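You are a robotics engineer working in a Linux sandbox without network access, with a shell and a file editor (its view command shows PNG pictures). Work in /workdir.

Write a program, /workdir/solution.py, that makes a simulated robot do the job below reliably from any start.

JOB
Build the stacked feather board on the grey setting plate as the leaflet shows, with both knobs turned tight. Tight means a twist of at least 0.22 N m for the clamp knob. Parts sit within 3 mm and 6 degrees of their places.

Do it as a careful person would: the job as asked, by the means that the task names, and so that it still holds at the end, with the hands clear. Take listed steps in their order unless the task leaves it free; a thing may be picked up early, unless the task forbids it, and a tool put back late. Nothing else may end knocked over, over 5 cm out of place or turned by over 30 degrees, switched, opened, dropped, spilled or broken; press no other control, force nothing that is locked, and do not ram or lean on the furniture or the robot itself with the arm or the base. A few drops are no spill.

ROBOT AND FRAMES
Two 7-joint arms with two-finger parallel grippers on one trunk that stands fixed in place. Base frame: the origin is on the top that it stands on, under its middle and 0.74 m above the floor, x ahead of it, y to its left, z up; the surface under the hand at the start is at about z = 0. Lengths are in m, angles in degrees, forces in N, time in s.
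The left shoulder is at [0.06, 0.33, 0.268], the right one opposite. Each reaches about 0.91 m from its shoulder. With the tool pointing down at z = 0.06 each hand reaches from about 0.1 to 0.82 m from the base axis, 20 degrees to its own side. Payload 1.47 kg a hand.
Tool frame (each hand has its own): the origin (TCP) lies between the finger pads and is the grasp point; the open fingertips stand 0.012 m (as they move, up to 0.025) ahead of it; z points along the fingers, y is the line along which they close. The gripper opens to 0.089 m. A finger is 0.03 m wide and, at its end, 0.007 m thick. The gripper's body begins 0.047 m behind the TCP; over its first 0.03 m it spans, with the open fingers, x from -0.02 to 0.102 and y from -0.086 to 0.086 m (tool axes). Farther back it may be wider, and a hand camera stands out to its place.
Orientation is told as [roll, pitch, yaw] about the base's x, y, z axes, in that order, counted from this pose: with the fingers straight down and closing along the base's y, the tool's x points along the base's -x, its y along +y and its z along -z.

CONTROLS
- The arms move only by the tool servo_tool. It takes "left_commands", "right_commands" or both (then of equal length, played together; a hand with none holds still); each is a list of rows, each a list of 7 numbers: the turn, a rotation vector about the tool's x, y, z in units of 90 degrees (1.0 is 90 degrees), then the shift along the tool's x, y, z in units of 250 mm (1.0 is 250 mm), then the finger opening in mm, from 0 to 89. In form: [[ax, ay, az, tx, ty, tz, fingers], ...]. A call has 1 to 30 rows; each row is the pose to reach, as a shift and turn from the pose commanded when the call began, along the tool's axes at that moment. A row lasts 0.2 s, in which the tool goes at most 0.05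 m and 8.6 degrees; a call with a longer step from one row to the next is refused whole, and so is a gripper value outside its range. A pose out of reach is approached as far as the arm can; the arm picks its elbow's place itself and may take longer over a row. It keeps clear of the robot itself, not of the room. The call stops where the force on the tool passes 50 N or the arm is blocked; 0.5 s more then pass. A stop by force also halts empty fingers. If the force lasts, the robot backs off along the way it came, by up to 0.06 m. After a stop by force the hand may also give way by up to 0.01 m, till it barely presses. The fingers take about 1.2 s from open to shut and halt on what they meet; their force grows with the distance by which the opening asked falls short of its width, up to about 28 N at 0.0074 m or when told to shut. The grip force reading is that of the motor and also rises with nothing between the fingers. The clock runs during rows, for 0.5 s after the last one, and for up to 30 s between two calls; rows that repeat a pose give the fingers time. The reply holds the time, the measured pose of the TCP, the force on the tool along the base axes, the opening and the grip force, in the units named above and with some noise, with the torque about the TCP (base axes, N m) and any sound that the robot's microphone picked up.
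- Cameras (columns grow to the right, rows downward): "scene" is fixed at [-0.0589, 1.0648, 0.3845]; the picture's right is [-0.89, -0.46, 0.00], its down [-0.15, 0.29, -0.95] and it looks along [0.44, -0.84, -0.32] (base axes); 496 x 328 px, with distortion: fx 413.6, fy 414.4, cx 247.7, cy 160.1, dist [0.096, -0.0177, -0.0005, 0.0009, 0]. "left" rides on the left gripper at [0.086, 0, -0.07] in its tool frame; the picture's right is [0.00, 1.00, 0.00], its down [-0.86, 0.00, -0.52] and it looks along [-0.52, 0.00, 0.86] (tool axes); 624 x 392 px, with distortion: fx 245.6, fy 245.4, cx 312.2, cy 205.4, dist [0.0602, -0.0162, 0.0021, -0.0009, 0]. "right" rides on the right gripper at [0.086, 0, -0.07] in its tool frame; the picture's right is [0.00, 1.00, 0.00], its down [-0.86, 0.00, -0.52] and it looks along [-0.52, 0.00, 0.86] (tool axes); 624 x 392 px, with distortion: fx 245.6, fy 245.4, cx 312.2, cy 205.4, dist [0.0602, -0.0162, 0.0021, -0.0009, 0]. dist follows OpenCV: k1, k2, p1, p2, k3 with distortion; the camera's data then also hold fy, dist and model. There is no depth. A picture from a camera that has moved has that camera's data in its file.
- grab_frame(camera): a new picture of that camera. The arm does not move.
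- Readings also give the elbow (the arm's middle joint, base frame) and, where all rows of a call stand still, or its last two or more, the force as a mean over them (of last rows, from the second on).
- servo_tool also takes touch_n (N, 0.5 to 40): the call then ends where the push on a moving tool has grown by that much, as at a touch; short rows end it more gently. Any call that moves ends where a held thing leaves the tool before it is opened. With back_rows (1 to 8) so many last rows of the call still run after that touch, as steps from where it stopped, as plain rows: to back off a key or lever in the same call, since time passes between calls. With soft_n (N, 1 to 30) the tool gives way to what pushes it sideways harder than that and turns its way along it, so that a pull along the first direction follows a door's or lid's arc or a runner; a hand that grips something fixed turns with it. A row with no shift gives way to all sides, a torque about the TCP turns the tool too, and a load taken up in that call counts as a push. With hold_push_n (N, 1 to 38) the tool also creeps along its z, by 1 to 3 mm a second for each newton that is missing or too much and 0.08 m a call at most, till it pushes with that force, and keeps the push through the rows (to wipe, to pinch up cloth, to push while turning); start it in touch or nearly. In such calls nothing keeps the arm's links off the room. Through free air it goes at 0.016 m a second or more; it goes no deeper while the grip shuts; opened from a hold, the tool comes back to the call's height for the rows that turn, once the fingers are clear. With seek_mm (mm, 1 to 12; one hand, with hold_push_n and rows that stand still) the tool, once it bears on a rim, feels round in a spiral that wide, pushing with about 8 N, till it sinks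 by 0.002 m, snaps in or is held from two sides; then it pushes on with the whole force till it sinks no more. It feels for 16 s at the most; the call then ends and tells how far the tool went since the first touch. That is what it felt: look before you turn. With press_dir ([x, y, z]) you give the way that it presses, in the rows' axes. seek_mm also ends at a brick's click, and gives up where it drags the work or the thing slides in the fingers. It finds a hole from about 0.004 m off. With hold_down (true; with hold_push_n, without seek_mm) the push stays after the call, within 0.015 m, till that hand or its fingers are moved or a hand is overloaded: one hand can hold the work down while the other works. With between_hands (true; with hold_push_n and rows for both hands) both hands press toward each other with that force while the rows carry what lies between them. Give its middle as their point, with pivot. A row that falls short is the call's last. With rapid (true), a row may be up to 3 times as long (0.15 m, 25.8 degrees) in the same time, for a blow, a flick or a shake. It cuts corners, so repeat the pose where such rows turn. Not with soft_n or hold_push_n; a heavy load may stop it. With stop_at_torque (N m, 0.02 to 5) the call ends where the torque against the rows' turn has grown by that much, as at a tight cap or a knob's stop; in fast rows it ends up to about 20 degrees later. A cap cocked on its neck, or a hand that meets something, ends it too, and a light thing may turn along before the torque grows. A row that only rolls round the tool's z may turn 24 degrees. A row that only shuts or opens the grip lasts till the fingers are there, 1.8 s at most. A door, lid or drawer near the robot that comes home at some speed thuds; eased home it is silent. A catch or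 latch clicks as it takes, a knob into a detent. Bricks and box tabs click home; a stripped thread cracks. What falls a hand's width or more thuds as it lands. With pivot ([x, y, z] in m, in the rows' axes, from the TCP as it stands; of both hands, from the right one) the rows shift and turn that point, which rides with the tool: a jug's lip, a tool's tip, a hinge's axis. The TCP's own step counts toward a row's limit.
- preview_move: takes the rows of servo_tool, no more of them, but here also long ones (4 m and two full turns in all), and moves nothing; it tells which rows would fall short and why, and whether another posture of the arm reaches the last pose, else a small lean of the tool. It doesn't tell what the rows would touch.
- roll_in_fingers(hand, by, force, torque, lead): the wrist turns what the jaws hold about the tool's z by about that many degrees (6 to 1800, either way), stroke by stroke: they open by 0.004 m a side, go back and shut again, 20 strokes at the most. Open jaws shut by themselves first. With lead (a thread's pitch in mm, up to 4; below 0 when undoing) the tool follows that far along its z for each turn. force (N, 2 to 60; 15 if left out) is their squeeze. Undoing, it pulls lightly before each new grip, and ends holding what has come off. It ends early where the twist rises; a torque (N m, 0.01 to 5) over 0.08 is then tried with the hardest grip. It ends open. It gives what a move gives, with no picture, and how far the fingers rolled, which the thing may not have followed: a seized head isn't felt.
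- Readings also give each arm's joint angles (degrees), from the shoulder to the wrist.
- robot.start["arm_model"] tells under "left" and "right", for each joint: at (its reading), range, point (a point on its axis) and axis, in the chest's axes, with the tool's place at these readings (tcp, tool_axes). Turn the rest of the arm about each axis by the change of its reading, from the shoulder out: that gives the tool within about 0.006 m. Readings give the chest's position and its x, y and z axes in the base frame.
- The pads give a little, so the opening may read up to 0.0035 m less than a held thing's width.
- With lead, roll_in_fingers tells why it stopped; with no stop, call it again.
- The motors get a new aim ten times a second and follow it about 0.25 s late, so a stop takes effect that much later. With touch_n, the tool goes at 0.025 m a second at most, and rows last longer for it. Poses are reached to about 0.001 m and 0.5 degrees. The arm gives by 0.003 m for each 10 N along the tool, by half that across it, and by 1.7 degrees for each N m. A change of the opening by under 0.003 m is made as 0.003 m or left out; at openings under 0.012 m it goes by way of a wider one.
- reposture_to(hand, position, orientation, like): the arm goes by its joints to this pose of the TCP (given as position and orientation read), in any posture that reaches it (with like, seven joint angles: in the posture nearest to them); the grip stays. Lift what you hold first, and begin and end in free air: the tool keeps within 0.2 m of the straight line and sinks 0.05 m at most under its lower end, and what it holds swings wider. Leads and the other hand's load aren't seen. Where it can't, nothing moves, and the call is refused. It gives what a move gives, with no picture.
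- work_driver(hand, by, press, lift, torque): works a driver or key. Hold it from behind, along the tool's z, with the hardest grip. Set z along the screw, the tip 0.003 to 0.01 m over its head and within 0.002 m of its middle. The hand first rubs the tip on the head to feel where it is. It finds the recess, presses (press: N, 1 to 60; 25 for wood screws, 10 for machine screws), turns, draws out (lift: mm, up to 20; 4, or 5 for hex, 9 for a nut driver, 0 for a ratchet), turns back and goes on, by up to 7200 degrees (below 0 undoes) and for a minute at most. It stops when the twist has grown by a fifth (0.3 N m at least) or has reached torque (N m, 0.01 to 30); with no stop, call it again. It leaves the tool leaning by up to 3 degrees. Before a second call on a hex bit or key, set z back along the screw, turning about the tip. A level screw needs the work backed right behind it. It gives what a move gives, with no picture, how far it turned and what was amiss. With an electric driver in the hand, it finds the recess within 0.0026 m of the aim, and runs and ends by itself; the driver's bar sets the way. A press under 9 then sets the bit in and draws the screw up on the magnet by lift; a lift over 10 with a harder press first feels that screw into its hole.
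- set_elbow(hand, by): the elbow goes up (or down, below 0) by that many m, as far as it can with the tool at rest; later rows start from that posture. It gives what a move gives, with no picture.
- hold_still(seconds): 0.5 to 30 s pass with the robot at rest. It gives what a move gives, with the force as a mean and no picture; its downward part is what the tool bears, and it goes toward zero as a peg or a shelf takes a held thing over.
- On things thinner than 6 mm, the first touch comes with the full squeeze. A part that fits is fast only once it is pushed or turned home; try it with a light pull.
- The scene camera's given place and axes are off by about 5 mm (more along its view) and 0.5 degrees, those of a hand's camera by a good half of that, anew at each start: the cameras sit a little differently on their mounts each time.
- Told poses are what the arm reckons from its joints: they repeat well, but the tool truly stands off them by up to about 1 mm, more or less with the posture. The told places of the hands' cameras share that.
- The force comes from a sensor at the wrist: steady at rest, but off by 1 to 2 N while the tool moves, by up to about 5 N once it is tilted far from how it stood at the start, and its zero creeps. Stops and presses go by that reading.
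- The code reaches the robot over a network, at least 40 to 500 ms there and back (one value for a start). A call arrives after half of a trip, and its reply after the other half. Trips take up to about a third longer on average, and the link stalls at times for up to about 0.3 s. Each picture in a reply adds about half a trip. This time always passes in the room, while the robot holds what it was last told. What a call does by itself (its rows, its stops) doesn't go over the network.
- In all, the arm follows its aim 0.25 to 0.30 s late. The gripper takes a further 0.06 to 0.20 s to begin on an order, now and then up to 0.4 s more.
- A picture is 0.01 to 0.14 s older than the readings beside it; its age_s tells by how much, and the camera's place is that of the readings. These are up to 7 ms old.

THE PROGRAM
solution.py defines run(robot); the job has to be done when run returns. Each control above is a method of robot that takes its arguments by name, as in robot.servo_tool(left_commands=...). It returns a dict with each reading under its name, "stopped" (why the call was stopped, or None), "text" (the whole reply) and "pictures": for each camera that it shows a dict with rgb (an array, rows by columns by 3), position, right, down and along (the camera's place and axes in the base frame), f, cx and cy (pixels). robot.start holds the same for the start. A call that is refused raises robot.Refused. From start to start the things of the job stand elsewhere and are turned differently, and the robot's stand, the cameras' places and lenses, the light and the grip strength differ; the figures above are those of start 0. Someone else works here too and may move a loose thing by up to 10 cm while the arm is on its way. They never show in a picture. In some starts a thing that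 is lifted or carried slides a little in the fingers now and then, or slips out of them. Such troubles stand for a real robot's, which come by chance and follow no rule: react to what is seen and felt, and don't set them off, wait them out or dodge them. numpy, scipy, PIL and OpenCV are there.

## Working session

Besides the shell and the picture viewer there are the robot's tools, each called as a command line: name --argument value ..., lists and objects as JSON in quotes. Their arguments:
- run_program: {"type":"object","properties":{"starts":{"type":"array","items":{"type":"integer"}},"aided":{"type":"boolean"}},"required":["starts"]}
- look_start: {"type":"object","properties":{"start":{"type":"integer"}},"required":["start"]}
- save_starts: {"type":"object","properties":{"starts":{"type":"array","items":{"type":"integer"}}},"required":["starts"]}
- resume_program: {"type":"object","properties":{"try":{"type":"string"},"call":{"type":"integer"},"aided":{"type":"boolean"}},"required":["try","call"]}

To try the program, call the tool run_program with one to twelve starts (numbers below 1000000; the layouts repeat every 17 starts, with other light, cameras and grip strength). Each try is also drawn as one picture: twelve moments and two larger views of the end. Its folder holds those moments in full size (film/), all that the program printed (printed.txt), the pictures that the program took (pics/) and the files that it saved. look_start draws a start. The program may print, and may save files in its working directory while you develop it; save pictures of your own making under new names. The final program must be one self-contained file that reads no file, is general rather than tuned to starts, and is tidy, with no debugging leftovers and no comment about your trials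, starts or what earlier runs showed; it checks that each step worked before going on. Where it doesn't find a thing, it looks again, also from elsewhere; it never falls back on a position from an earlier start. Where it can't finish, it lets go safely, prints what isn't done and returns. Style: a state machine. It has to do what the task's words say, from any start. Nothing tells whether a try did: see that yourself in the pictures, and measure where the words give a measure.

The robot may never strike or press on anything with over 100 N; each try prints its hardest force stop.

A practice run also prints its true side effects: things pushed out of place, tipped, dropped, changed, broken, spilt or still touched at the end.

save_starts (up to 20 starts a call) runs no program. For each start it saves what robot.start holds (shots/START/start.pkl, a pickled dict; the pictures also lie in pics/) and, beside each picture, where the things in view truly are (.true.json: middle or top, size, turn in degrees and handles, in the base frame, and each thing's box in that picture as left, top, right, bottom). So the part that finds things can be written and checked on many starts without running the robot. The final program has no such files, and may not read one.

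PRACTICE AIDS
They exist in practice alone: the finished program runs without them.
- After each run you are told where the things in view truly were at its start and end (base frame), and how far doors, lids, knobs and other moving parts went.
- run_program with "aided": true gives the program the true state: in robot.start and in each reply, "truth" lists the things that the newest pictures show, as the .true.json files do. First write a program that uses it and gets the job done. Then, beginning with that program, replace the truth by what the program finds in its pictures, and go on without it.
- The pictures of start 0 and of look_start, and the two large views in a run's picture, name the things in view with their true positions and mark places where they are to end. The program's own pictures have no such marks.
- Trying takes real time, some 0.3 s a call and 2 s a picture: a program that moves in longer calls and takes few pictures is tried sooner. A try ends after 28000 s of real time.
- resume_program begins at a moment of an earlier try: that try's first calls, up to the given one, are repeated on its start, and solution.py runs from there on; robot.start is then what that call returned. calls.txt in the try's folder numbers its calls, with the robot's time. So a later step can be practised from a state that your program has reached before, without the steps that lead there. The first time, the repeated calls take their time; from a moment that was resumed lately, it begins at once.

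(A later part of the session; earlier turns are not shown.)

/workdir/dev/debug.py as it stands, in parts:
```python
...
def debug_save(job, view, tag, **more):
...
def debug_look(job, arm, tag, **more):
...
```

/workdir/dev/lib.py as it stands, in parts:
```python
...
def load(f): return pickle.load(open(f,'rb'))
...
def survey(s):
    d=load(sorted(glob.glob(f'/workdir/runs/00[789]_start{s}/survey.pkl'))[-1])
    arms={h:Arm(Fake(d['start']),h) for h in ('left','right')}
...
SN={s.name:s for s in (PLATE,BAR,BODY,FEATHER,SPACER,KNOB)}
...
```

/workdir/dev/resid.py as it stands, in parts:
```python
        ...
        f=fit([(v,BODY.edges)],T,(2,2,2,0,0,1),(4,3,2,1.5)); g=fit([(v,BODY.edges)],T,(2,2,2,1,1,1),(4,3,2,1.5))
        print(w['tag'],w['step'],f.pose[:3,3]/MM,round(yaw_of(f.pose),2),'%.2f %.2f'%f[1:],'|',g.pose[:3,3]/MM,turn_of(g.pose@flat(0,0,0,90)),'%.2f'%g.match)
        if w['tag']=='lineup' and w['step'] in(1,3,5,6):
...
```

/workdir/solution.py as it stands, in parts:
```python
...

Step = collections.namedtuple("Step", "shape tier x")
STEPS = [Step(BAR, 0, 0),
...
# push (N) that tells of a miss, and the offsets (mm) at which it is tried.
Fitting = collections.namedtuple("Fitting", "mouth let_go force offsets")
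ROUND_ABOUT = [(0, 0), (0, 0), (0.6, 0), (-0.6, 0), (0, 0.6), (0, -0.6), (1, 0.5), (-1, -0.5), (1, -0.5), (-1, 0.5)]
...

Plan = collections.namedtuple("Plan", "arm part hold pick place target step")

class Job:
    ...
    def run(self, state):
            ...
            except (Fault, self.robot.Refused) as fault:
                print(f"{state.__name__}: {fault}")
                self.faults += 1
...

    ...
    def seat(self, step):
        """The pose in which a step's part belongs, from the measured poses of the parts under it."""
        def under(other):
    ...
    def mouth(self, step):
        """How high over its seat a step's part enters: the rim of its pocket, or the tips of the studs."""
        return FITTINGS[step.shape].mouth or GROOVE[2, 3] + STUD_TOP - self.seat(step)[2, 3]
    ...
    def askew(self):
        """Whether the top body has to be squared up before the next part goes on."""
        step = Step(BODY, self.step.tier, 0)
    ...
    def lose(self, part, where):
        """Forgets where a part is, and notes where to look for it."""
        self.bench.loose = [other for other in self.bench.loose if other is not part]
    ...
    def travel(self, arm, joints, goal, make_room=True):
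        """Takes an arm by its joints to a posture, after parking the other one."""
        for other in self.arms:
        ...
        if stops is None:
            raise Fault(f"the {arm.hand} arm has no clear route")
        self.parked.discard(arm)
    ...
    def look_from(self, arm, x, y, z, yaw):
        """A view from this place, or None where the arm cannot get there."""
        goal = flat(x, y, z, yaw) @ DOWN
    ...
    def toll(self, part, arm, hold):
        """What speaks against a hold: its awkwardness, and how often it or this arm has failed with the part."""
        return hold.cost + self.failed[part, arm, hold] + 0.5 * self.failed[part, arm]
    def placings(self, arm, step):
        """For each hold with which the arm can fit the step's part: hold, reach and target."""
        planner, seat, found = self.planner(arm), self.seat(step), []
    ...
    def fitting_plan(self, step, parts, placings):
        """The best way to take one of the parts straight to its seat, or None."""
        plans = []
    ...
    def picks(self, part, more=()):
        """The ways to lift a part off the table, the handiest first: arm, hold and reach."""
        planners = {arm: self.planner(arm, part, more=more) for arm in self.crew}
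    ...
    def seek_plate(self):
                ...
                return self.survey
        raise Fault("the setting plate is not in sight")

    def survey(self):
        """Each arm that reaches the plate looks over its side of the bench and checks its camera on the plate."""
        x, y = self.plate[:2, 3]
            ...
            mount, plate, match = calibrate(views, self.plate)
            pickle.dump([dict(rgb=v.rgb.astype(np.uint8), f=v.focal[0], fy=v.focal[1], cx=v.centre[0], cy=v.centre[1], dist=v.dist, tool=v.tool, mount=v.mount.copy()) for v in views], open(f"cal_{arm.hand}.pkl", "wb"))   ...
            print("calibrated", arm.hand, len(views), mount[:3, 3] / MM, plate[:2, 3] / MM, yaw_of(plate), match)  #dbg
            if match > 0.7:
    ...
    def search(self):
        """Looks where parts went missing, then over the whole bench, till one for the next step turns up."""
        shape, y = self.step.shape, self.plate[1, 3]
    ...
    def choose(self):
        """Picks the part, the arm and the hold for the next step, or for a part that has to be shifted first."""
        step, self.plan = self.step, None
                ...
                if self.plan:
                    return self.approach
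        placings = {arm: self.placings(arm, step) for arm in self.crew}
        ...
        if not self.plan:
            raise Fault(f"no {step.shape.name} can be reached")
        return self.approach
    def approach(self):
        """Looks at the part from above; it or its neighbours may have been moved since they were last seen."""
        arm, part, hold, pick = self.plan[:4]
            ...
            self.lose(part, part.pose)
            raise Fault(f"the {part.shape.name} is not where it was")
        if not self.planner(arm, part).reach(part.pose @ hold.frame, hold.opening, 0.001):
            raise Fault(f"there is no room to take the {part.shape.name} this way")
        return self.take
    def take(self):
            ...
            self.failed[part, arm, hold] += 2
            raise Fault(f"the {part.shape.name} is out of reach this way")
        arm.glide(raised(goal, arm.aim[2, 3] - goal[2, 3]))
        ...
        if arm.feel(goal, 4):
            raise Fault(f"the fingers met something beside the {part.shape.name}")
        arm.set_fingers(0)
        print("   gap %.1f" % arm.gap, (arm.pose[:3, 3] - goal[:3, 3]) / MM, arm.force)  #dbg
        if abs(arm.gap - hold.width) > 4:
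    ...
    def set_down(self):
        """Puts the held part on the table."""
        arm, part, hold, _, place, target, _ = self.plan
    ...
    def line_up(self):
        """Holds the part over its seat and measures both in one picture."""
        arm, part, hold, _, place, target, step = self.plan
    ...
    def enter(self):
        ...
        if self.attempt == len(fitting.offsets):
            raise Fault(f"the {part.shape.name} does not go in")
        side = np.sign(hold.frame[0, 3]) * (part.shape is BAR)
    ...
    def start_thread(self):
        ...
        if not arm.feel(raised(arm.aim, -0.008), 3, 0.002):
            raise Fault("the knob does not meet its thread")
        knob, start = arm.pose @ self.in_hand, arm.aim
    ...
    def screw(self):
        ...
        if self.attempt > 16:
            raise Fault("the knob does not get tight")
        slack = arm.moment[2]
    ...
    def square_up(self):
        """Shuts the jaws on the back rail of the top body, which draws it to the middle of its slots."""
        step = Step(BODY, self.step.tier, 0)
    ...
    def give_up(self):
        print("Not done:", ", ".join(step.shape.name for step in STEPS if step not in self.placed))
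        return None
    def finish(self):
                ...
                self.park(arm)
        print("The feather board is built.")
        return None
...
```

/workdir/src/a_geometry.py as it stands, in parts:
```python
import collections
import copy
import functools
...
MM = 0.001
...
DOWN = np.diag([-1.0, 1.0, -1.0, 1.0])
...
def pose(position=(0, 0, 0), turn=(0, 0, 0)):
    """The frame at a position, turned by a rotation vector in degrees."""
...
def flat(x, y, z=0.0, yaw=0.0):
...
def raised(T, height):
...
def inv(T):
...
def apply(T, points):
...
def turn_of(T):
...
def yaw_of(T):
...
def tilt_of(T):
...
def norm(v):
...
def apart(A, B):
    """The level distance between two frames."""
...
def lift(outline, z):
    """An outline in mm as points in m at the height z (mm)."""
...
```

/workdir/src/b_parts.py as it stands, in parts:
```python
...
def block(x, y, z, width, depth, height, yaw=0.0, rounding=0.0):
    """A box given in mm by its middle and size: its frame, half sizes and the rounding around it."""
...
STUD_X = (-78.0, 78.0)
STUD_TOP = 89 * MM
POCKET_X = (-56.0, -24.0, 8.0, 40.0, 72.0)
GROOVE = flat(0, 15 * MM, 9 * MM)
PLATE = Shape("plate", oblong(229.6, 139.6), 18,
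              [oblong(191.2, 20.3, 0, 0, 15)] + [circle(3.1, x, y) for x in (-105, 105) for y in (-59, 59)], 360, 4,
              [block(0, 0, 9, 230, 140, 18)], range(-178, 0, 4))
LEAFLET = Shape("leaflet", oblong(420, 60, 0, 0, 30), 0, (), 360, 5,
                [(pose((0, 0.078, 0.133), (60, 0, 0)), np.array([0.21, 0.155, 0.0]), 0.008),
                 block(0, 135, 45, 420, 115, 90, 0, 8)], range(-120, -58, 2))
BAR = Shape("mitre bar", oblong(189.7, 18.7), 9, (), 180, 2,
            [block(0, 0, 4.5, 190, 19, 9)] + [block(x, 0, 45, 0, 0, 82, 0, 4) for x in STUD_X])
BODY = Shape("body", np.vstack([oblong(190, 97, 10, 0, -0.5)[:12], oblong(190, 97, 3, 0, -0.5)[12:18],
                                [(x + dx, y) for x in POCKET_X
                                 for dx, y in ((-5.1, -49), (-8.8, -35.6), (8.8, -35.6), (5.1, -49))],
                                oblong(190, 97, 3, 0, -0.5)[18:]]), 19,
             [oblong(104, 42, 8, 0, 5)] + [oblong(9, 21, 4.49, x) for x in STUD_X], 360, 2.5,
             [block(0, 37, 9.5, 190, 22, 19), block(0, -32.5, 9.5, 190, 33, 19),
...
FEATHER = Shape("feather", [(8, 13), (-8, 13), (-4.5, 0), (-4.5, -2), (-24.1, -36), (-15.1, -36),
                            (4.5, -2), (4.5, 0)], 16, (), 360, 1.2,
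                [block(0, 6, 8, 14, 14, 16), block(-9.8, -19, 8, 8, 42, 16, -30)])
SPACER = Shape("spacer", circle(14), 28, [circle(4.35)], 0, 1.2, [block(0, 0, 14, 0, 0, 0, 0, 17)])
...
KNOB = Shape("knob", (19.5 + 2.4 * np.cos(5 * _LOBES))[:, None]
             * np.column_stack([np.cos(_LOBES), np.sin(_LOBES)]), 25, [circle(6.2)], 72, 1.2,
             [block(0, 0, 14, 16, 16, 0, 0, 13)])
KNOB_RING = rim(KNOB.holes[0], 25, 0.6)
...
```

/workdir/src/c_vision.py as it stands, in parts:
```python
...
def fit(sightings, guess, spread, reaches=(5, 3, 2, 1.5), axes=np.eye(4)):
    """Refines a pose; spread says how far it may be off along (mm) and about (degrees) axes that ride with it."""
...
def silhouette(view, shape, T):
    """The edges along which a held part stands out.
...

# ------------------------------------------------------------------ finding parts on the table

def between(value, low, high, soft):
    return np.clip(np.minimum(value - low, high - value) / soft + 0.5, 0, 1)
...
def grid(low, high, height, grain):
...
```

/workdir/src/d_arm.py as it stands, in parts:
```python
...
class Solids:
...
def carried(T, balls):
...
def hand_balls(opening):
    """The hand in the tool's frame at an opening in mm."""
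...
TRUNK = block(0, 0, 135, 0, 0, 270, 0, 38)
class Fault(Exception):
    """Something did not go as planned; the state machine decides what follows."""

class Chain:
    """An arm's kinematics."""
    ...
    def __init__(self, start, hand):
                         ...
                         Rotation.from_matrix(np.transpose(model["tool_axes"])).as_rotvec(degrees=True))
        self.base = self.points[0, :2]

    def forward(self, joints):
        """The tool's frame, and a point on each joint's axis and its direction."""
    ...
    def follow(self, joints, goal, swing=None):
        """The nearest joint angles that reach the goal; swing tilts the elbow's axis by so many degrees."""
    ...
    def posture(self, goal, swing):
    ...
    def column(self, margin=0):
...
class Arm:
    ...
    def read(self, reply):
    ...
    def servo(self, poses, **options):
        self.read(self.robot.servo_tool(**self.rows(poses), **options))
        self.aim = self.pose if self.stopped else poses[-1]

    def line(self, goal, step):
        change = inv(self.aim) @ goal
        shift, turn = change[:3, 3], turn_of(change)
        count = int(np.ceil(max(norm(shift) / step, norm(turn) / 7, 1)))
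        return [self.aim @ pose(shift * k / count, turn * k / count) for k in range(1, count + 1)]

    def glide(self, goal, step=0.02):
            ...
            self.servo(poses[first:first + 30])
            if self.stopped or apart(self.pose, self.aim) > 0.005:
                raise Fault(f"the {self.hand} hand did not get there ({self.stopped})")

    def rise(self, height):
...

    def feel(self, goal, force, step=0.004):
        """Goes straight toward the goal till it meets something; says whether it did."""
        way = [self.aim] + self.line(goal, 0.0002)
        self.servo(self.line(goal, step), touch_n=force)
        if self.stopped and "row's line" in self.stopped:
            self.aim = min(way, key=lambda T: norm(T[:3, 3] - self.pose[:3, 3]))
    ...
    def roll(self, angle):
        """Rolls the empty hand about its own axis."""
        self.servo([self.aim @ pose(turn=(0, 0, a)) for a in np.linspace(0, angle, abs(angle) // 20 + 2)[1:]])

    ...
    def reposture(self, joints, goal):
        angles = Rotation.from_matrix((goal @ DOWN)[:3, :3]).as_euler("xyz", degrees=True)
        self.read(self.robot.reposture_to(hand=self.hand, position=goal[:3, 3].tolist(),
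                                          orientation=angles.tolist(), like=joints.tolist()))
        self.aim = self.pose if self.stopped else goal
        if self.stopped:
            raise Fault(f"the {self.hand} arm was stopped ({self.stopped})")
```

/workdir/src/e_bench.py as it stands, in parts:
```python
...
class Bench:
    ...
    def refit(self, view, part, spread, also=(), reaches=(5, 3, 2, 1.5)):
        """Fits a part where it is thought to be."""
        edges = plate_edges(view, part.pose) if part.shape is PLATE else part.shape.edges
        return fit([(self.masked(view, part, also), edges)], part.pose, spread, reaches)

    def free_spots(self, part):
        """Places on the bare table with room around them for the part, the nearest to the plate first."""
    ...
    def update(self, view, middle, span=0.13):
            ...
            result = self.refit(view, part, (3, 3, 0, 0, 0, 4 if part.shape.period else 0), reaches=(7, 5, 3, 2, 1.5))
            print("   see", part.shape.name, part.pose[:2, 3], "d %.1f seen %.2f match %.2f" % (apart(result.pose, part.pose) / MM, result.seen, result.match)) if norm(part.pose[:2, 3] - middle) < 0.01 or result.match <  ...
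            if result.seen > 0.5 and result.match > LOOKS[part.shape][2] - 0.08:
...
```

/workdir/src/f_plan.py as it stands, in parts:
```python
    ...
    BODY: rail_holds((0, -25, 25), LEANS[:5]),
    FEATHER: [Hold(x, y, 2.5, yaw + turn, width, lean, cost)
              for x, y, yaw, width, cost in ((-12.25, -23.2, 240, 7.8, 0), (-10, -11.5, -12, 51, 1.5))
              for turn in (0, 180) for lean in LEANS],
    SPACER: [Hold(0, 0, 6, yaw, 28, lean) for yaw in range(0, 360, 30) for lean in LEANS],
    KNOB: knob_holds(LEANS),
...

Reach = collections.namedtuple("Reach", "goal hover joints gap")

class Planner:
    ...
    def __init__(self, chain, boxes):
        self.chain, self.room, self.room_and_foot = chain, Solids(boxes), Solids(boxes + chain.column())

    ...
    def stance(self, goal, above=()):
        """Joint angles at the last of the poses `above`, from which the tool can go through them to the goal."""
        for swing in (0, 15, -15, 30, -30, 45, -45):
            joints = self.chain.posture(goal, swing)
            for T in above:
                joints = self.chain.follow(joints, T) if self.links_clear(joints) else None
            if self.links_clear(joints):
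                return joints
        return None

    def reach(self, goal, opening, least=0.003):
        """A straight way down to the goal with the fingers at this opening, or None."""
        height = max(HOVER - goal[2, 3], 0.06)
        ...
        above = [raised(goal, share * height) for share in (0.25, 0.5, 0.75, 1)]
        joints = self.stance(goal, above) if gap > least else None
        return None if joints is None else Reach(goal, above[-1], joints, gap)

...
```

```bash
cd /workdir; python - <<'E'
s=open('src/f_plan.py').read()
s=s.replace('''    FEATHER: [Hold(x, y, 2.5, yaw + turn, width, lean, cost)
              for x, y, yaw, width, cost in ((-12.25, -23.2, 240, 7.8, 0), (-10, -11.5, -12, 51, 1.5))
              for turn in (0, 180) for lean in LEANS],
''','''    FEATHER: [Hold(-12.25, -23.2, 2.5, yaw, 7.8, lean) for yaw in (240, 60) for lean in LEANS],
''')
s=s.replace('Reach = collections.namedtuple("Reach", "goal hover joints gap")','''# A way down to a goal: the pose and joint angles above it, the least gap on the way, and whether
# the arm has to fold up or swing its elbow so far that it may fall short.
Reach = collections.namedtuple("Reach", "goal hover joints gap strained")''')
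s=s.replace("Solids(boxes + chain.column())","Solids(boxes + chain.column(22))")
s=s.replace('''        """Joint angles at the last of the poses `above`, from which the tool can go through them to the goal."""
        for swing in (0, 15, -15, 30, -30, 45, -45):
            joints = self.chain.posture(goal, swing)
            for T in above:
                joints = self.chain.follow(joints, T) if self.links_clear(joints) else None
            if self.links_clear(joints):
                return joints
        return None
''','''        """Joint angles at the last of the poses `above`, from which the tool can go through them to the goal.

        Also tells whether that strains the arm."""
        for swing in (0, 15, -15, 30, -30, 45, -45):
            joints = low = self.chain.posture(goal, swing)
            for T in above:
                joints = self.chain.follow(joints, T) if self.links_clear(joints) else None
            if self.links_clear(joints):
                return joints, low[3] > 175 or abs(swing) > 15 or abs(joints[2]) > 60
        return None, True
''')
s=s.replace('''        joints = self.stance(goal, above) if gap > least else None
        return None if joints is None else Reach(goal, above[-1], joints, gap)''','''        joints, strained = self.stance(goal, above) if gap > least else (None, True)
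        return None if joints is None else Reach(goal, above[-1], joints, gap, strained)''')
open('src/f_plan.py','w').write(s)

s=open('src/d_arm.py').read()
s=s.replace('''        self.base = self.points[0, :2]
''','''        self.base, self.wrist_sense = self.points[0, :2], np.sign(self.axes[6] @ self.tool[:3, 2])
''')
s=s.replace('''        self.read(self.robot.servo_tool(**self.rows(poses), **options))
        self.aim = self.pose if self.stopped else poses[-1]
''','''        self.read(self.robot.servo_tool(**self.rows(poses), **options))
        off = inv(poses[-1]) @ self.pose
        short = norm(off[:3, 3]) > 0.005 or norm(turn_of(off)) > 4
        self.aim = self.pose if self.stopped or short or "hold_push_n" in options else poses[-1]
        if short and not self.stopped and "hold_push_n" not in options:
            print(self.text[-300:])  #dbg
            raise OutOfReach(f"the {self.hand} hand fell short")
''')
s=s.replace('''            if self.stopped or apart(self.pose, self.aim) > 0.005:
                raise Fault(f"the {self.hand} hand did not get there ({self.stopped})")
''','''            if self.stopped:
                raise Fault(f"the {self.hand} hand was stopped ({self.stopped})")
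''')
s=s.replace('''class Chain:''','''class OutOfReach(Fault):
    """An arm cannot get where a plan wants it."""


class Chain:''')
s=s.replace('''        self.read(self.robot.reposture_to(hand=self.hand, position=goal[:3, 3].tolist(),
                                          orientation=angles.tolist(), like=joints.tolist()))
''','''        try:
            self.read(self.robot.reposture_to(hand=self.hand, position=goal[:3, 3].tolist(),
                                              orientation=angles.tolist(), like=joints.tolist()))
        except self.robot.Refused as refusal:
            raise OutOfReach(f"the {self.hand} arm cannot go there ({refusal})") from refusal
''')
s=s.replace('''    def feel(self, goal, force, step=0.004):
        """Goes straight toward the goal till it meets something; says whether it did."""
        way = [self.aim] + self.line(goal, 0.0002)
        self.servo(self.line(goal, step), touch_n=force)
''','''    def feel(self, goal, force, step=0.004):
        """Goes straight toward the goal till it meets something; says whether it did."""
        way = [self.aim] + self.line(goal, 0.0002)
        self.servo(self.line(goal, max(step, norm(goal[:3, 3] - self.aim[:3, 3]) / 29)), touch_n=force)
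''')
open('src/d_arm.py','w').write(s)

s=open('src/c_vision.py').read()
s=s.replace('''

# ------------------------------------------------------------------ finding parts on the table''','''

def has_slid(view, shape, in_hand):
    """Whether a held part hangs markedly lower or more aslant than it was taken."""
    T = view.tool @ in_hand
    found = fit([(view, edges) for edges in silhouette(view, shape, T)], T,
                (3, 1, 0, 0, 0, 0) if shape is KNOB else (3, 1, 4, 0, 4, 0), (12, 8, 5, 3, 2.5, 2), inv(in_hand))
    change = inv(T) @ found.pose
    print("   slide", in_hand[:3, :3] @ change[:3, 3] / MM, "%.1f %.2f" % (tilt_of(change), found.match))  #dbg
    return norm(change[:3, 3]) > 0.0033 or tilt_of(change) > 3.3 or found.match < 0.35


# ------------------------------------------------------------------ finding parts on the table''')
open('src/c_vision.py','w').write(s)

s=open('src/e_bench.py').read()
s=s.replace('''        edges = plate_edges(view, part.pose) if part.shape is PLATE else part.shape.edges
''','''        edges = plate_edges(view, part.pose) if part.shape is PLATE else part.shape.edges
        if part.shape is KNOB and part in self.built:
            edges = KNOB_RING
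''')
s=s.replace(''' if norm(part.pose[:2, 3] - middle) < 0.01 or result.match < 0.7 and result.seen > 0.5 else 0  #dbg''',''' if result.match < 0.6 and result.seen > 0.5 else 0  #dbg''')
open('src/e_bench.py','w').write(s)
E
cat > src/g_job.py <<'E'


# ------------------------------------------------------------------ the job

Step = collections.namedtuple("Step", "shape tier x")
STEPS = [Step(BAR, 0, 0),
         Step(BODY, 0, 0), *[Step(FEATHER, 0, x) for x in POCKET_X], *[Step(SPACER, 0, x) for x in STUD_X],
         Step(BODY, 1, 0), *[Step(FEATHER, 1, x) for x in POCKET_X], *[Step(KNOB, 1, x) for x in STUD_X]]
TIER_Z = (9 * MM, 56 * MM)
STROKE, PITCH, TIGHT = 216, 1.25 * MM, 0.38  # a knob's turn per grip (degrees), its thread, its final twist (N m)
MOST_FAULTS = 40

# How a part goes in: the heights over its seat (m) at which it enters and at which it is let go, the
# push (N) that tells of a miss, and the offsets (mm) at which it is tried.
Fitting = collections.namedtuple("Fitting", "mouth let_go force offsets")
FITTINGS = {
    BAR: Fitting(0.009, 0.0065, 2, [(0, y) for y in (0, 0, 0.5, -0.5, 1, -1)]),
    BODY: Fitting(None, 0.0005, 6, [(x, 0) for x in (0, 0.9, -0.9, 1.8, -1.8)]),
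    FEATHER: Fitting(0.016, 0.0005, 2.5, [(0, 0), (0, 0), (0.7, 0), (-0.7, 0), (0, 0.7), (0, -0.7)]),
    SPACER: Fitting(None, 0.0005, 6, [(0, 0)] * 3),
    KNOB: Fitting(None, 0.014, 6, [(0, 0), (1, 0), (-1, 0), (0, 1), (0, -1)]),
}

# Which arm takes which part in which hold, and where to; step is None when it is only put elsewhere.
Plan = collections.namedtuple("Plan", "arm part hold pick place target step")


class Job:
    """The state machine. Each state is a method that returns the next one; a Fault leads to `recover`."""

    def __init__(self, robot):
        self.robot = robot
        self.arms = [Arm(robot, "left"), Arm(robot, "right")]
        self.crew, self.views, self.parked = [], [], set()
        self.plate = self.bench = self.plan = self.in_hand = self.sighted = None
        self.placed, self.slack, self.hints = {}, set(), []
        self.failed, self.faults, self.attempt = collections.Counter(), 0, 0

    def run(self, state):
        while state:
            debug_state(self, state)  #dbg
            try:
                state = state()
            except (Fault, self.robot.Refused) as fault:
                print(f"{state.__name__}: {fault}")
                self.faults += 1
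                if self.plan:
                    arm, part, hold = self.plan[:3]
                    self.failed[part, arm] += 1
                    self.failed[part, arm, hold] += 3 if isinstance(fault, OutOfReach) else 1
                state = self.recover if self.bench and self.faults < MOST_FAULTS else self.give_up

    # ---- where things belong

    @property
    def step(self):
        return next((step for step in STEPS if step not in self.placed or step in self.slack), None)

    def seat(self, step):
        """The pose in which a step's part belongs, from the measured poses of the parts under it."""
        def under(other):
            return self.placed[other].pose if other in self.placed else self.seat(other)

        if step.shape is BAR:
            return self.plate @ GROOVE
        if step.shape is FEATHER:
            return under(Step(BODY, step.tier, 0)) @ flat(step.x * MM, -49.15 * MM, 3 * MM)
        on_body = 0 if step.shape is BODY else BODY.height
        return under(STEPS[0]) @ flat(step.x * MM, 0, TIER_Z[step.tier] + on_body)

    def mouth(self, step):
        """How high over its seat a step's part enters: the rim of its pocket, or the tips of the studs."""
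        return FITTINGS[step.shape].mouth or GROOVE[2, 3] + STUD_TOP - self.seat(step)[2, 3]

    def finished_boxes(self):
        return [box for step in STEPS for box in Part(step.shape, self.seat(step)).boxes()]

    def askew(self):
        """Whether the top body has to be squared up before the next part goes on."""
        step = Step(BODY, self.step.tier, 0)
        if step not in self.placed or self.failed[step] >= 4 or Step(KNOB, 1, STUD_X[0]) in self.placed:
            return False
        slots = apply(inv(self.seat(step)) @ self.placed[step].pose, lift([(x, 0) for x in STUD_X], 0))
        return np.abs(slots[:, 1]).max() > (0.003 if self.step.shape is FEATHER else 0.0012)

    def build_in(self, step, part):
        if step not in self.placed:
            self.bench.loose.remove(part)
            self.bench.built.append(part)
            self.placed[step] = part

    def lose(self, part, where):
        """Forgets where a part is, and notes where to look for it."""
        for parts in (self.bench.loose, self.bench.built):
            parts[:] = [other for other in parts if other is not part]
        self.placed = {step: other for step, other in self.placed.items() if other is not part}
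        self.hints.append(where[:2, 3])

    def holding(self):
        return abs(self.plan.arm.gap - self.plan.hold.width) < 4

    def check_grip(self):
        if not self.holding():
            raise Fault(f"the {self.plan.part.shape.name} is not between the fingers")

    # ---- getting about

    def planner(self, arm, but=None, others_parked=True, more=()):
        if self.bench:
            boxes = self.bench.boxes(but)
        else:
            boxes = [block(0, 0, 0, 3000, 3000, 200), block(980, 0, 0, 1000, 3000, 480)]
        for other in self.arms:
            if other is not arm:
                boxes = boxes + other.chain.column(65) + [TRUNK]
                if not others_parked:
                    T, links = other.chain.balls(other.joints)
                    boxes += [(pose(ball[:3]), np.zeros(3), ball[3])
                              for ball in [*links, *carried(T, hand_balls(89))] if ball[3] > 0.012]
        return Planner(arm.chain, boxes + list(more))

    def travel(self, arm, joints, goal, make_room=True):
        """Takes an arm by its joints to a posture, after parking the other one."""
        for other in self.arms:
            if make_room and other is not arm and other not in self.parked:
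                self.park(other)
        balls, held = hand_balls(round(arm.opening)), None
        if self.in_hand is not None and arm is self.plan.arm:
            held = self.plan.part
            balls = np.vstack([balls, load_balls(held.shape, self.in_hand)])
        stops = self.planner(arm, held, others_parked=False).route(arm.joints, joints, balls)
        if stops is None:
            raise OutOfReach(f"the {arm.hand} arm has no clear route")
        self.parked.discard(arm)
        for stop in stops[:-1]:
            arm.reposture(stop, arm.chain.forward(stop)[0])
        arm.reposture(joints, goal)

    def park(self, arm):
        bearing = np.copysign(52, arm.chain.base[1])
        goal = flat(*arm.chain.base, 0.3, bearing) @ flat(0.42, 0, 0, 180) @ DOWN
        self.travel(arm, arm.chain.posture(goal, 0), goal, make_room=False)
        self.parked.add(arm)

    def look_from(self, arm, x, y, z, yaw):
        """A view from this place, or None where the arm cannot get there."""
        goal = flat(x, y, z, yaw) @ DOWN
        planner = self.planner(arm)
        joints = planner.stance(goal)[0] if planner.hand_gap(goal, hand_balls(89)) > 0.01 else None
        if joints is None:
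            return None
        try:
            self.travel(arm, joints, goal)
        except OutOfReach:
            return None
        return arm.look()

    # ---- making plans

    def toll(self, part, arm, hold):
        """What speaks against a hold: its awkwardness, and how often it or this arm has failed with the part."""
        return hold.cost + self.failed[part, arm, hold] + 0.5 * self.failed[part, arm]

    def placings(self, arm, step):
        """For each hold with which the arm can fit the step's part: hold, reach and target."""
        planner, seat, found = self.planner(arm), self.seat(step), []
        wrist = -arm.chain.wrist_sense * STROKE / 2 if step.shape is KNOB else 0
        known = {}
        for hold in FITTING_HOLDS[step.shape]:
            options = []
            for turn in range(0, 360, 36 if step.shape is KNOB else step.shape.period or 30):
                target = seat @ flat(0, 0, 0, turn)
                goal = raised(target, FITTINGS[step.shape].let_go) @ hold.frame
                key = (goal.round(5) + 0.0).tobytes()
                if key not in known:
                    known[key] = planner.reach(goal, hold.width + 6, 0.0015)
                if known[key]:
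                    options.append((abs(known[key].joints[6] - wrist), turn, known[key], target))
            if options:
                found.append((hold, *min(options)[2:]))
        return found

    def fitting_plan(self, step, parts, placings, strained):
        """The best way to take one of the parts straight to its seat, or None."""
        plans = []
        for part, arm in itertools.product(parts, placings):
            planner = self.planner(arm, part)
            for hold, place, target in placings[arm]:
                pick = self.failed[part, arm, hold] < 3 and planner.reach(part.pose @ hold.frame, hold.opening)
                if pick and pick.strained <= strained:
                    cost = (self.toll(part, arm, hold) + (arm in self.parked) + max(0, 1 - pick.gap / 0.01)
                            + 1.5 * place.strained + abs(pick.joints[6] - place.joints[6]) / 500)
                    plans.append((cost, Plan(arm, part, hold, pick, place, target, step)))
        return min(plans, key=lambda pair: pair[0])[1] if plans else None

    def picks(self, part, strained, more=()):
        """The ways to lift a part off the table, the handiest first: arm, hold and reach."""
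        planners = {arm: self.planner(arm, part, more=more) for arm in self.crew}
        for arm, hold in sorted(itertools.product(self.crew, SHIFTING_HOLDS[part.shape]),
                                key=lambda pair: self.toll(part, *pair)):
            pick = self.failed[part, arm, hold] < 3 and planners[arm].reach(part.pose @ hold.frame, hold.opening)
            if pick and pick.strained <= strained:
                yield arm, hold, pick

    def shifting_plan(self, part, fitters, strained):
        """A way to put the part where one of the pairs of arm and hold can take it with ease, or None."""
        def easy(arm, hold, least):
            reach = planners[arm].reach(target @ hold.frame, hold.opening, least)
            return reach if reach and not reach.strained else None

        picks = list(itertools.islice(self.picks(part, strained), 8))
        planners = {arm: self.planner(arm, part, more=self.finished_boxes()) for arm in self.crew}
        for spot, yaw in itertools.product(self.bench.free_spots(part)[:120:3] if picks else (), range(0, 360, 30)):
            target = flat(*spot, yaw)
            if any(easy(arm, hold, 0.01) for arm, hold in fitters):
                for arm, hold, pick in picks:
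                    if place := easy(arm, hold, 0.003):
                        return Plan(arm, part, hold, pick, place, target, None)
        return None

    def clearing_plan(self):
        """A way to shift a part that would be hard to get at once the board stands on the plate, or None."""
        for part, strained in itertools.product(self.bench.loose, (False, True)):
            if (part.shape is not BAR and sum(self.failed[part, arm] for arm in self.crew) < 4
                    and not any(self.picks(part, strained, self.finished_boxes()))):
                fitters = [(arm, FITTING_HOLDS[part.shape][0]) for arm in self.crew[:1]]
                if plan := self.shifting_plan(part, fitters, strained):
                    return plan
        return None

    def go_down_on(self, step, T, holds, wrist):
        """Brings open fingers down around a part that is built in, as if it lay at T."""
        part, options = self.placed[step], []
        for arm, hold in itertools.product(self.crew, holds):
            reach = self.failed[part, arm, hold] < 3 and self.planner(arm, part).reach(T @ hold.frame, hold.opening)
            if reach:
                cost = (self.toll(part, arm, hold) + (arm in self.parked) + 2 * reach.strained
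                        + abs(reach.joints[6] - arm.chain.wrist_sense * wrist) / 90)
                options.append((cost, Plan(arm, part, hold, reach, reach, T, step)))
        if not options:
            raise Fault(f"the {part.shape.name} on the board cannot be reached")
        self.plan = min(options, key=lambda pair: pair[0])[1]
        arm, _, hold, reach = self.plan[:4]
        self.travel(arm, reach.joints, reach.hover)
        arm.set_fingers(hold.opening)
        arm.glide(raised(reach.goal, 0.025))
        if arm.feel(reach.goal, 3):
            raise Fault(f"the fingers met something beside the {part.shape.name}")

    # ---- states: getting to know the bench

    def seek_plate(self):
        left, right = self.arms
        for arm, y, yaw in ((left, 0.17, 0), (left, 0.5, 0), (left, 0.3, 90), (right, -0.2, -20), (left, 0.62, 90)):
            view = self.look_from(arm, 0.3, y, 0.26, yaw)
            self.plate = find_plate([view]) if view else None
            if self.plate is not None:
                self.views.append((arm, view))
                return self.survey
        raise Fault("the setting plate is not in sight")

    def survey(self):
        """Each arm that reaches the plate looks over its side of the bench and checks its camera on the plate."""
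        x, y = self.plate[:2, 3]
        crew = [arm for arm in self.arms if norm(arm.chain.base - (x, y)) < 0.7]
        stations = [(y + dy, np.copysign(90, dy)) for dy in (0.3, 0.13, 0.01, -0.1, -0.27, -0.44)]
        for arm in crew:
            views = [self.look_from(arm, 0.34, station, 0.26, yaw) for station, yaw in stations
                     if arm is min(crew, key=lambda other: abs(other.chain.base[1] - station))]
            self.views += [(arm, view) for view in views if view]
            views = [self.look_from(arm, x + dx, y + dy, z, yaw) for dx, dy, z, yaw in (
                (0, -0.05, 0.2, -90), (0.03, 0, 0.15, 180), (0, 0.04, 0.17, 90), (0.03, -0.02, 0.2, 20),
                (0.02, -0.16, 0.18, 90))]
            views = [view for view in views if view] + [view for owner, view in self.views
                                                        if owner is arm and apart(view.camera, self.plate) < 0.3]
            mount, plate, match = calibrate(views, self.plate)
            pickle.dump([dict(rgb=v.rgb.astype(np.uint8), f=v.focal[0], fy=v.focal[1], cx=v.centre[0], cy=v.centre[1], dist=v.dist, tool=v.tool, mount=v.mount.copy()) for v in views], open(f"cal_{arm.hand}.pkl", "wb"))  #dbg
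            print("calibrated", arm.hand, len(views), mount[:3, 3] / MM, plate[:2, 3] / MM, "%.2f %.2f" % (yaw_of(plate), match))  #dbg
            if match > 0.7:
                arm.mount[:], self.plate = mount, plate
                self.crew.append(arm)
        pickle.dump([dict(rgb=v.rgb.astype(np.uint8), f=v.focal[0], fy=v.focal[1], cx=v.centre[0], cy=v.centre[1], dist=v.dist, tool=v.tool, mount=v.mount.copy()) for _, v in self.views], open("survey.pkl", "wb"))  #dbg
        self.bench = Bench([view for _, view in self.views], self.plate)
        print(dict(collections.Counter(part.shape.name for part in self.bench.loose)))  #dbg
        return self.choose

    def search(self):
        """Looks where parts went missing, then over the whole bench, till one for the next step turns up."""
        shape, y = self.step.shape, self.plate[1, 3]
        stations = [(*place, yaw) for place in self.hints[:-4:-1] for yaw in (180, 90, -90)]
        stations += [(x, y + dy, yaw) for x, yaw in ((0.44, 0), (0.3, 180)) for dy in (-0.36, -0.12, 0.12, 0.36)]
        for x, y, yaw in stations:
            for arm in sorted(self.crew, key=lambda arm: abs(arm.chain.base[1] - y)):
                if view := self.look_from(arm, x, y, 0.22, yaw):
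                    self.bench.update(view, ahead_of(view), 0.25)
                    debug_save(self, view, "search")  #dbg
                    break
            if any(part.shape is shape for part in self.bench.loose):
                return self.choose
        print(f"No {shape.name} is to be found.")
        return self.give_up

    # ---- states: fetching a part

    def choose(self):
        """Picks the part, the arm and the hold for the next step, or for a part that has to be shifted first."""
        step, self.plan = self.step, None
        if step is None:
            return self.finish
        if step in self.slack:
            return self.regain_knob
        if self.askew():
            return self.square_up
        parts = [part for part in self.bench.loose if part.shape is step.shape]
        if not parts:
            return self.search
        self.plan = None if self.placed else self.clearing_plan()
        placings = {arm: self.placings(arm, step) for arm in self.crew}
        fitters = [(arm, hold) for arm in self.crew for hold, _, _ in placings[arm]]
        for strained in (False, True):
            self.plan = self.plan or self.fitting_plan(step, parts, placings, strained)
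            for part in parts:
                self.plan = self.plan or self.shifting_plan(part, fitters, strained)
        if not self.plan:
            for part in parts:
                self.lose(part, part.pose)
            self.faults += 8
            raise Fault(f"no {step.shape.name} can be reached")
        return self.approach

    def approach(self):
        """Looks at the part from above; it or its neighbours may have been moved since they were last seen."""
        arm, part, hold, pick = self.plan[:4]
        print("  ", self.plan.step and self.plan.step[1:], part.shape.name, (part.pose[:2, 3] / MM).round(), arm.hand, pick.joints.round(), "gap", round(pick.gap / MM), "lean", round(tilt_of(hold.frame)), "strained" * int(pick.strained), "place strained" * int(self.plan.place.strained))  #dbg
        self.travel(arm, pick.joints, pick.hover)
        arm.set_fingers(hold.opening)
        view = arm.look()
        debug_save(self, view, "approach", held=part.pose, shape=part.shape.name)  #dbg
        if part not in self.bench.update(view, part.pose[:2, 3]):
            self.lose(part, part.pose)
            raise Fault(f"the {part.shape.name} is not where it was")
        if not self.planner(arm, part).reach(part.pose @ hold.frame, hold.opening, 0.001):
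            raise Fault(f"there is no room to take the {part.shape.name} this way")
        return self.take

    def take(self):
        """Goes down, makes sure from close by that the part is still there, grips and lifts it."""
        arm, part, hold, pick = self.plan[:4]
        goal = part.pose @ hold.frame
        if not arm.can_glide(goal):
            raise OutOfReach(f"the {part.shape.name} is out of reach this way")
        arm.glide(raised(goal, arm.aim[2, 3] - goal[2, 3]))
        arm.glide(raised(goal, 0.03))
        view = arm.look()
        close = self.bench.refit(view, part, (2, 2, 0, 0, 0, 2 if part.shape.period else 0))
        d = inv(part.pose) @ close.pose; print("   close", d[:2, 3] / MM, "%.1f" % yaw_of(d), "%.2f %.2f" % close[1:])  #dbg
        debug_save(self, view, "close", held=close.pose, shape=part.shape.name)  #dbg
        if close.seen > 0.3 and (close.match < 0.35 or apart(close.pose, part.pose) > 0.003):
            raise Fault(f"the {part.shape.name} has been moved")
        if arm.feel(goal, 4):
            raise Fault(f"the fingers met something beside the {part.shape.name}")
        arm.set_fingers(0)
        print("   gap %.1f" % arm.gap, (arm.pose[:3, 3] - goal[:3, 3]) / MM)  #dbg
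        self.check_grip()
        self.in_hand = inv(raised(goal, arm.pose[2, 3] - goal[2, 3])) @ part.pose
        arm.rise(pick.hover[2, 3])
        return self.carry

    def carry(self):
        arm, place = self.plan.arm, self.plan.place
        self.check_grip()
        self.travel(arm, place.joints, place.hover)
        self.check_grip()
        self.attempt = 0
        return self.line_up if self.plan.step else self.set_down

    def set_down(self):
        """Puts the held part on the table."""
        arm, part, hold, _, place, target, _ = self.plan
        goal = target @ inv(self.in_hand)
        arm.glide(raised(goal, 0.045))
        arm.feel(goal, 3)
        print("   set down", (arm.pose[:3, 3] - goal[:3, 3]) / MM, bool(arm.stopped))  #dbg
        arm.set_fingers(hold.opening)
        part.pose, self.in_hand = target, None
        arm.rise(place.hover[2, 3])
        self.bench.update(arm.look(), target[:2, 3])
        return self.choose

    # ---- states: fitting a part

    def line_up(self):
        """Holds the part over its seat and measures both in one picture."""
        arm, part, _, _, _, target, step = self.plan
        if self.attempt == len(FITTINGS[part.shape].offsets):
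            raise Fault(f"the {part.shape.name} does not go in")
        over = raised(target, self.mouth(step) + 0.012) @ inv(self.in_hand)
        if self.attempt:
            arm.glide(over)
        elif arm.feel(over, 4):
            raise Fault(f"the {part.shape.name} met something above its seat")
        self.check_grip()
        view = arm.look()
        part.pose = view.tool @ self.in_hand
        base = self.placed[Step(BODY, step.tier, 0)] if step.shape is FEATHER else self.bench.plate
        found = self.bench.refit(view, base, (2, 2, 1.5, 0, 0, 1) if step.shape is FEATHER else (1, 1, 1, 0, 0, 0.2))
        d = inv(base.pose) @ found.pose; print("   base", d[:3, 3] / MM, "%.1f" % yaw_of(d), "%.2f %.2f" % found[1:], end="")  #dbg
        guess, seen = raised(part.pose, found.pose[2, 3] - base.pose[2, 3]), self.bench.masked(view, part)
        held = fit([(seen, edges) for edges in silhouette(view, part.shape, guess)], guess,
                   (2, 1, 0, 0, 0, 0), (7, 5, 3, 2.5), inv(self.in_hand))
        d = self.in_hand @ inv(guess) @ held.pose @ inv(self.in_hand); print("   held", d[:2, 3] / MM, "%.2f %.2f" % held[1:], end="")  #dbg
        debug_save(self, view, "lineup", held=held.pose, base=found.pose)  #dbg
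        if has_slid(seen, part.shape, self.in_hand) and self.failed[part] < 3:
            self.failed[part] += 1
            raise Fault(f"the {part.shape.name} has slid in the fingers")
        self.sighted = found.pose @ inv(base.pose) @ target @ inv(guess) @ part.pose
        self.in_hand = self.in_hand @ inv(guess) @ held.pose
        return self.enter

    def enter(self):
        """Tries the part's leading end in the mouth of its seat, with a light touch; the bar goes in end first."""
        arm, part, hold, _, _, _, step = self.plan
        fitting = FITTINGS[part.shape]
        side = np.sign(hold.frame[0, 3]) * (part.shape is BAR)
        lead = np.array([0.095 * side, 0.0065 * (part.shape is FEATHER), 0])
        dip = pose(lead * 0.98, (0, 2 * side, 0)) @ inv(pose(lead)) if side else np.eye(4)
        mouth = self.sighted @ flat(*np.array(fitting.offsets[self.attempt]) * MM, self.mouth(step))
        goal, point = mouth @ dip @ inv(self.in_hand), apply(self.in_hand, lead)
        arm.settle(raised(goal, 0.0018), point, 0.25 * MM)
        before = arm.force  #dbg
        touched = arm.feel(raised(arm.aim, -0.006), fitting.force, 0.0013)
        print("   enter", fitting.offsets[self.attempt], arm.miss(goal, point) / MM, arm.force - before, touched)  #dbg
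        if part.shape is BAR and not touched:
            arm.glide(arm.aim @ self.in_hand @ flat(side * 0.0023, 0) @ inv(self.in_hand), 0.001)
            touched = arm.feel(mouth @ flat(side * 0.0003, 0, -0.0022) @ inv(self.in_hand), 5, 0.001)
            print("   level", touched, arm.force - before)  #dbg
        if part.shape is SPACER and touched:
            arm.servo([arm.aim] * 2, hold_push_n=6, seek_mm=4)
            print(arm.text[-300:])  #dbg
            touched = arm.pose[2, 3] > goal[2, 3] - 0.003
        self.attempt += 1
        return self.line_up if touched else self.start_thread if part.shape is KNOB else self.lower

    def lower(self):
        arm, part, hold, _, place, _, _ = self.plan
        goal = raised(self.sighted, FITTINGS[part.shape].let_go) @ inv(self.in_hand)
        arm.feel(raised(arm.aim, goal[2, 3] - arm.pose[2, 3]), 6)
        print("   lowered", (arm.pose[:3, 3] - goal[:3, 3]) / MM, arm.force, bool(arm.stopped)) if arm.stopped else 0  #dbg
        self.check_grip()
        if arm.pose[2, 3] > goal[2, 3] + 0.0025:
            raise Fault(f"the {part.shape.name} stops short of its seat")
        arm.set_fingers(hold.width + 6)
        self.in_hand = None
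        self.build_in(self.step, part)
        arm.glide(raised(arm.aim, 0.02), 0.01)
        arm.rise(place.hover[2, 3])
        return self.check

    def square_up(self):
        """Shuts the jaws on the back rail of the top body, which draws it to the middle of its slots."""
        step = Step(BODY, self.step.tier, 0)
        self.failed[step] += 1
        self.go_down_on(step, self.seat(step), [hold for hold in FITTING_HOLDS[BODY] if hold.frame[1, 3] > 0], 0)
        arm, _, hold, reach = self.plan[:4]
        arm.settle(reach.goal, np.zeros(3), 0.3 * MM)
        arm.set_fingers(0)
        print("   squared", arm.hand, arm.gap, arm.force)  #dbg
        arm.set_fingers(hold.width + 8)
        arm.rise(reach.hover[2, 3])
        return self.check

    def check(self):
        """Sees whether the part lies in its seat, and where the body under it has got to."""
        arm, part, _, _, _, _, step = self.plan
        view = arm.look()
        plate = self.bench.refit(view, self.bench.plate, (1.5, 1.5, 1.5, 0, 0, 0.4))
        view.tool = self.plate @ inv(plate.pose) @ view.tool
        for other in dict.fromkeys([Step(BODY, step.tier, 0), step] if step.shape is not BAR else [step]):
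            if other is step or other == step:
                part.pose = self.seat(step)
            found = self.bench.refit(view, self.placed[other], (2, 2, 0, 0, 0, 2 if other.shape.period > 90 else 0))
            d = inv(self.seat(other)) @ found.pose; print("   check", other.shape.name, d[:2, 3] / MM, "%.1f" % yaw_of(d), "%.2f %.2f" % found[1:], end="")  #dbg
            self.placed[other].pose = found.pose
        print()  #dbg
        debug_save(self, view, "check", held=part.pose, shape=part.shape.name)  #dbg
        return self.choose

    # ---- states: turning a knob

    def start_thread(self):
        """Sets the knob on the thread and turns it on a little."""
        arm, part, hold, _, _, _, step = self.plan
        if not arm.feel(raised(arm.aim, -0.008), 3, 0.002):
            raise Fault("the knob does not meet its thread")
        print("   knob z %.1f" % ((arm.pose @ self.in_hand)[2, 3] / MM), arm.joints)  #dbg
        arm.twist((arm.pose @ self.in_hand)[:2, 3], STROKE / 2, 8, PITCH)
        self.check_grip()
        part.pose, self.in_hand = arm.pose @ self.in_hand, None
        self.build_in(step, part)
        self.slack.add(step)
        arm.set_fingers(hold.opening)
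        return self.find_axis

    def regain_knob(self):
        self.go_down_on(self.step, self.placed[self.step].pose, FITTING_HOLDS[KNOB], 0)
        return self.find_axis

    def find_axis(self):
        """Sees the knob's brass ring from two sides and centres the open hand on it."""
        arm, part = self.plan[:2]
        views = [arm.look()]
        arm.roll(-STROKE / 2)
        views.append(arm.look())
        found = fit([(view, KNOB_RING) for view in views], part.pose, (2, 2, 2, 0, 0, 0), (9, 7, 5, 3, 2))
        print("   axis", (found.pose[:3, 3] - part.pose[:3, 3]) / MM, found.pose[:3, 3] / MM, "%.2f" % found.match)  #dbg
        debug_save(self, views[0], "axis", held=found.pose)  #dbg
        if found.match < 0.3:
            raise Fault("the knob is not seen on its stud")
        part.pose = found.pose
        arm.settle(pose(found.pose[:3, 3] - apply(arm.aim, inv(self.plan.hold.frame)[:3, 3])) @ arm.aim,
                   np.zeros(3), 0.25 * MM)
        self.attempt = 0
        return self.screw

    def screw(self):
        """One stroke on the knob, which ends early where the twist grows."""
        arm, part, hold = self.plan[:3]
        self.attempt += 1
        if self.attempt > 16:
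            raise Fault("the knob does not get tight")
        idle, start = arm.moment[2], arm.aim
        arm.set_fingers(0)
        self.check_grip()
        force = arm.force  #dbg
        arm.twist(arm.aim[:2, 3], STROKE, 8, PITCH, stop_at_torque=0.12)
        print("   stroke", arm.force - force, "%.2f" % arm.moment[2], round(arm.joints[6]), bool(arm.stopped)) if arm.stopped or self.attempt == 2 else 0  #dbg
        for _ in range(10 if arm.stopped else 0):
            arm.twist(arm.aim[:2, 3], 4, 1.5, 0)
            print("   %.2f" % (arm.moment[2] - idle), end="")  #dbg
            if arm.moment[2] - idle > TIGHT:
                self.slack.remove(self.plan.step)
                break
        part.pose = arm.aim @ inv(hold.frame)
        arm.set_fingers(hold.opening)
        if self.plan.step in self.slack:
            arm.roll(-36 * round((yaw_of(start) - yaw_of(arm.aim) + 18) % 360 / 36 - 0.5))
            return self.screw
        print("  z %.1f" % (part.pose[2, 3] / MM))  #dbg
        arm.rise(self.plan.place.hover[2, 3])
        return self.check

    # ---- states: when something has gone wrong, and the end

    def recover(self):
        """Brings the hand up and looks; a part that it still holds is put back where it came from."""
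        if not self.plan:
            return self.choose
        arm, part, hold, pick = self.plan[:4]
        debug_look(self, arm, "recover")  #dbg
        if self.in_hand is not None and not self.holding():
            self.lose(part, arm.pose)
            self.in_hand = None
        if self.in_hand is None and arm.opening < hold.width:
            arm.set_fingers(min(max(arm.gap + 10, hold.opening), 89))
        arm.rise(HOVER)
        if self.in_hand is None:
            self.bench.update(arm.look(), arm.pose[:2, 3], 0.16)
            return self.choose
        self.plan = self.plan._replace(place=pick, target=pick.goal @ inv(hold.frame), step=None)
        return self.carry

    def give_up(self):
        """Sets down what is still held, draws the hand clear and says what is left to do."""
        with contextlib.suppress(Fault, self.robot.Refused):
            if self.plan:
                arm = self.plan.arm
                if self.in_hand is not None and self.holding():
                    arm.feel(raised(arm.aim, -(arm.pose @ self.in_hand)[2, 3]), 3)
                arm.set_fingers(min(arm.gap + 12, 89))
                arm.rise(HOVER)
        print("Not done:", ", ".join(step.shape.name for step in STEPS if step not in self.placed or step in self.slack))

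    def finish(self):
        for arm in self.crew:
            if arm not in self.parked:
                self.park(arm)
        print("The feather board is built.")


def run(robot):
    job = Job(robot)
    job.run(job.seek_plate)
E
sed -i 's/^import copy$/import contextlib\nimport copy/' src/a_geometry.py
python - <<'E'
s=open('/workdir/src/d_arm.py').read()
s=s.replace("abs(angle) // 20 + 2","int(abs(angle) / 20) + 2")
open('/workdir/src/d_arm.py','w').write(s)
E
cat > dev/testplan.py <<'E'
# dry run of the planning over the 17 layouts
from lib import *
from multiprocessing import Pool
def debug_state(*a): pass
def one(s):
    t0=time.time(); d,arms,truth=survey(s); b=load(f'bench{s}.pkl'); out=[]
    class R(Fake): Refused=KeyError
    j=Job(R(d['start'])); j.plate=b['plate']; j.bench=B=Bench.__new__(Bench)
    B.plate=Part(PLATE,j.plate); B.cells=grid((0,-0.9),(0.85,1.1),0,LEAFLET.grain); B.bare=b['bare']; B.fixtures=b['fixtures']; B.loose=[Part(SN[n],T) for n,T in b['loose']]; B.built=[]
    j.crew=[a for a in j.arms if norm(a.chain.base-j.plate[:2,3])<0.7]; line=''; worst=0
    for _ in range(40):
        t1=time.time()
        try: st=j.choose()
        except Fault as e: out.append(f'   {e} {[h.round(3) for h in j.hints]}'); break
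        worst=max(worst,time.time()-t1)
        if st==j.finish: break
        if st!=j.approach: out.append(f'   {st.__name__}'); break
        p=j.plan; j.parked={a for a in j.arms if a is not p.arm}
        line+=(p.arm.hand[0] if p.step else p.arm.hand[0].upper())+'!'*int(p.pick.strained)+"'"*int(p.place.strained)
        if not p.step: out.append(f'   shift {p.part.shape.name} {p.part.pose[:2,3]} -> {p.target[:2,3]} lean {tilt_of(p.hold.frame):.0f} gap {p.pick.gap*1000:.0f}')
        p.part.pose=p.target
        if p.step: j.build_in(p.step,p.part)
    return s,line,out,time.time()-t0,worst,j.plate[1,3]
if __name__=='__main__':
    with Pool(2) as p:
        for s,line,out,t,w,y in p.imap(one,[int(a) for a in sys.argv[1:] if a!='-v'] or range(17)):
            print(s,'y%.2f'%y,line,round(t),round(w)); [print(o) for o in out if '-v' in sys.argv or 'shift' not in o]
E
cd dev; OMP_NUM_THREADS=1 python testplan.py
```

```text
0 y0.22 rlrrrrllrlrrrLlL!llr 4 1
1 y0.27 Lllrrrlllllrrrl 3 1
   no feather can be reached [array([0.606, 0.042])]
2 y0.37 LlllllllllLlllLlLlLlll 3 0
3 y0.17 rlrrrrrrrLlrrrLrLlll 4 0
4 y0.12 llrrrrrrrRlrl'l'lRrrr 5 1
5 y0.47 lllllllllllLlLlLlLlll 3 1
6 y0.22 LllrrrrrrLlLllllllll 5 1
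7 y0.12 llrrrrrrllrrrrrrRr 4 0
8 y-0.03 llllllllrrrrrlRrrRr 6 2
9 y0.57 lllllllllllLlLlLl 2 0
   no feather can be reached [array([0.11 , 0.425])]
10 y0.57 llllllllllllLlLl 2 0
   no feather can be reached [array([0.134, 0.255])]
11 y0.07 rrrrrrrrRrlrLrRrLrRrrr 4 1
12 y0.22 LllrrrrrrlllllLl 3 1
   no feather can be reached [array([ 0.593, -0.048])]
13 y0.22 Lllrrrrrrrl!lllrRrrr 4 1
14 y0.27 llrrrrrlllrl'LlLlL!lll 3 0
15 y0.22 rlrrrrllLllrrrrlll 3 0
16 y0.27 Lllrrrllllll'lllLlll 3 0
```

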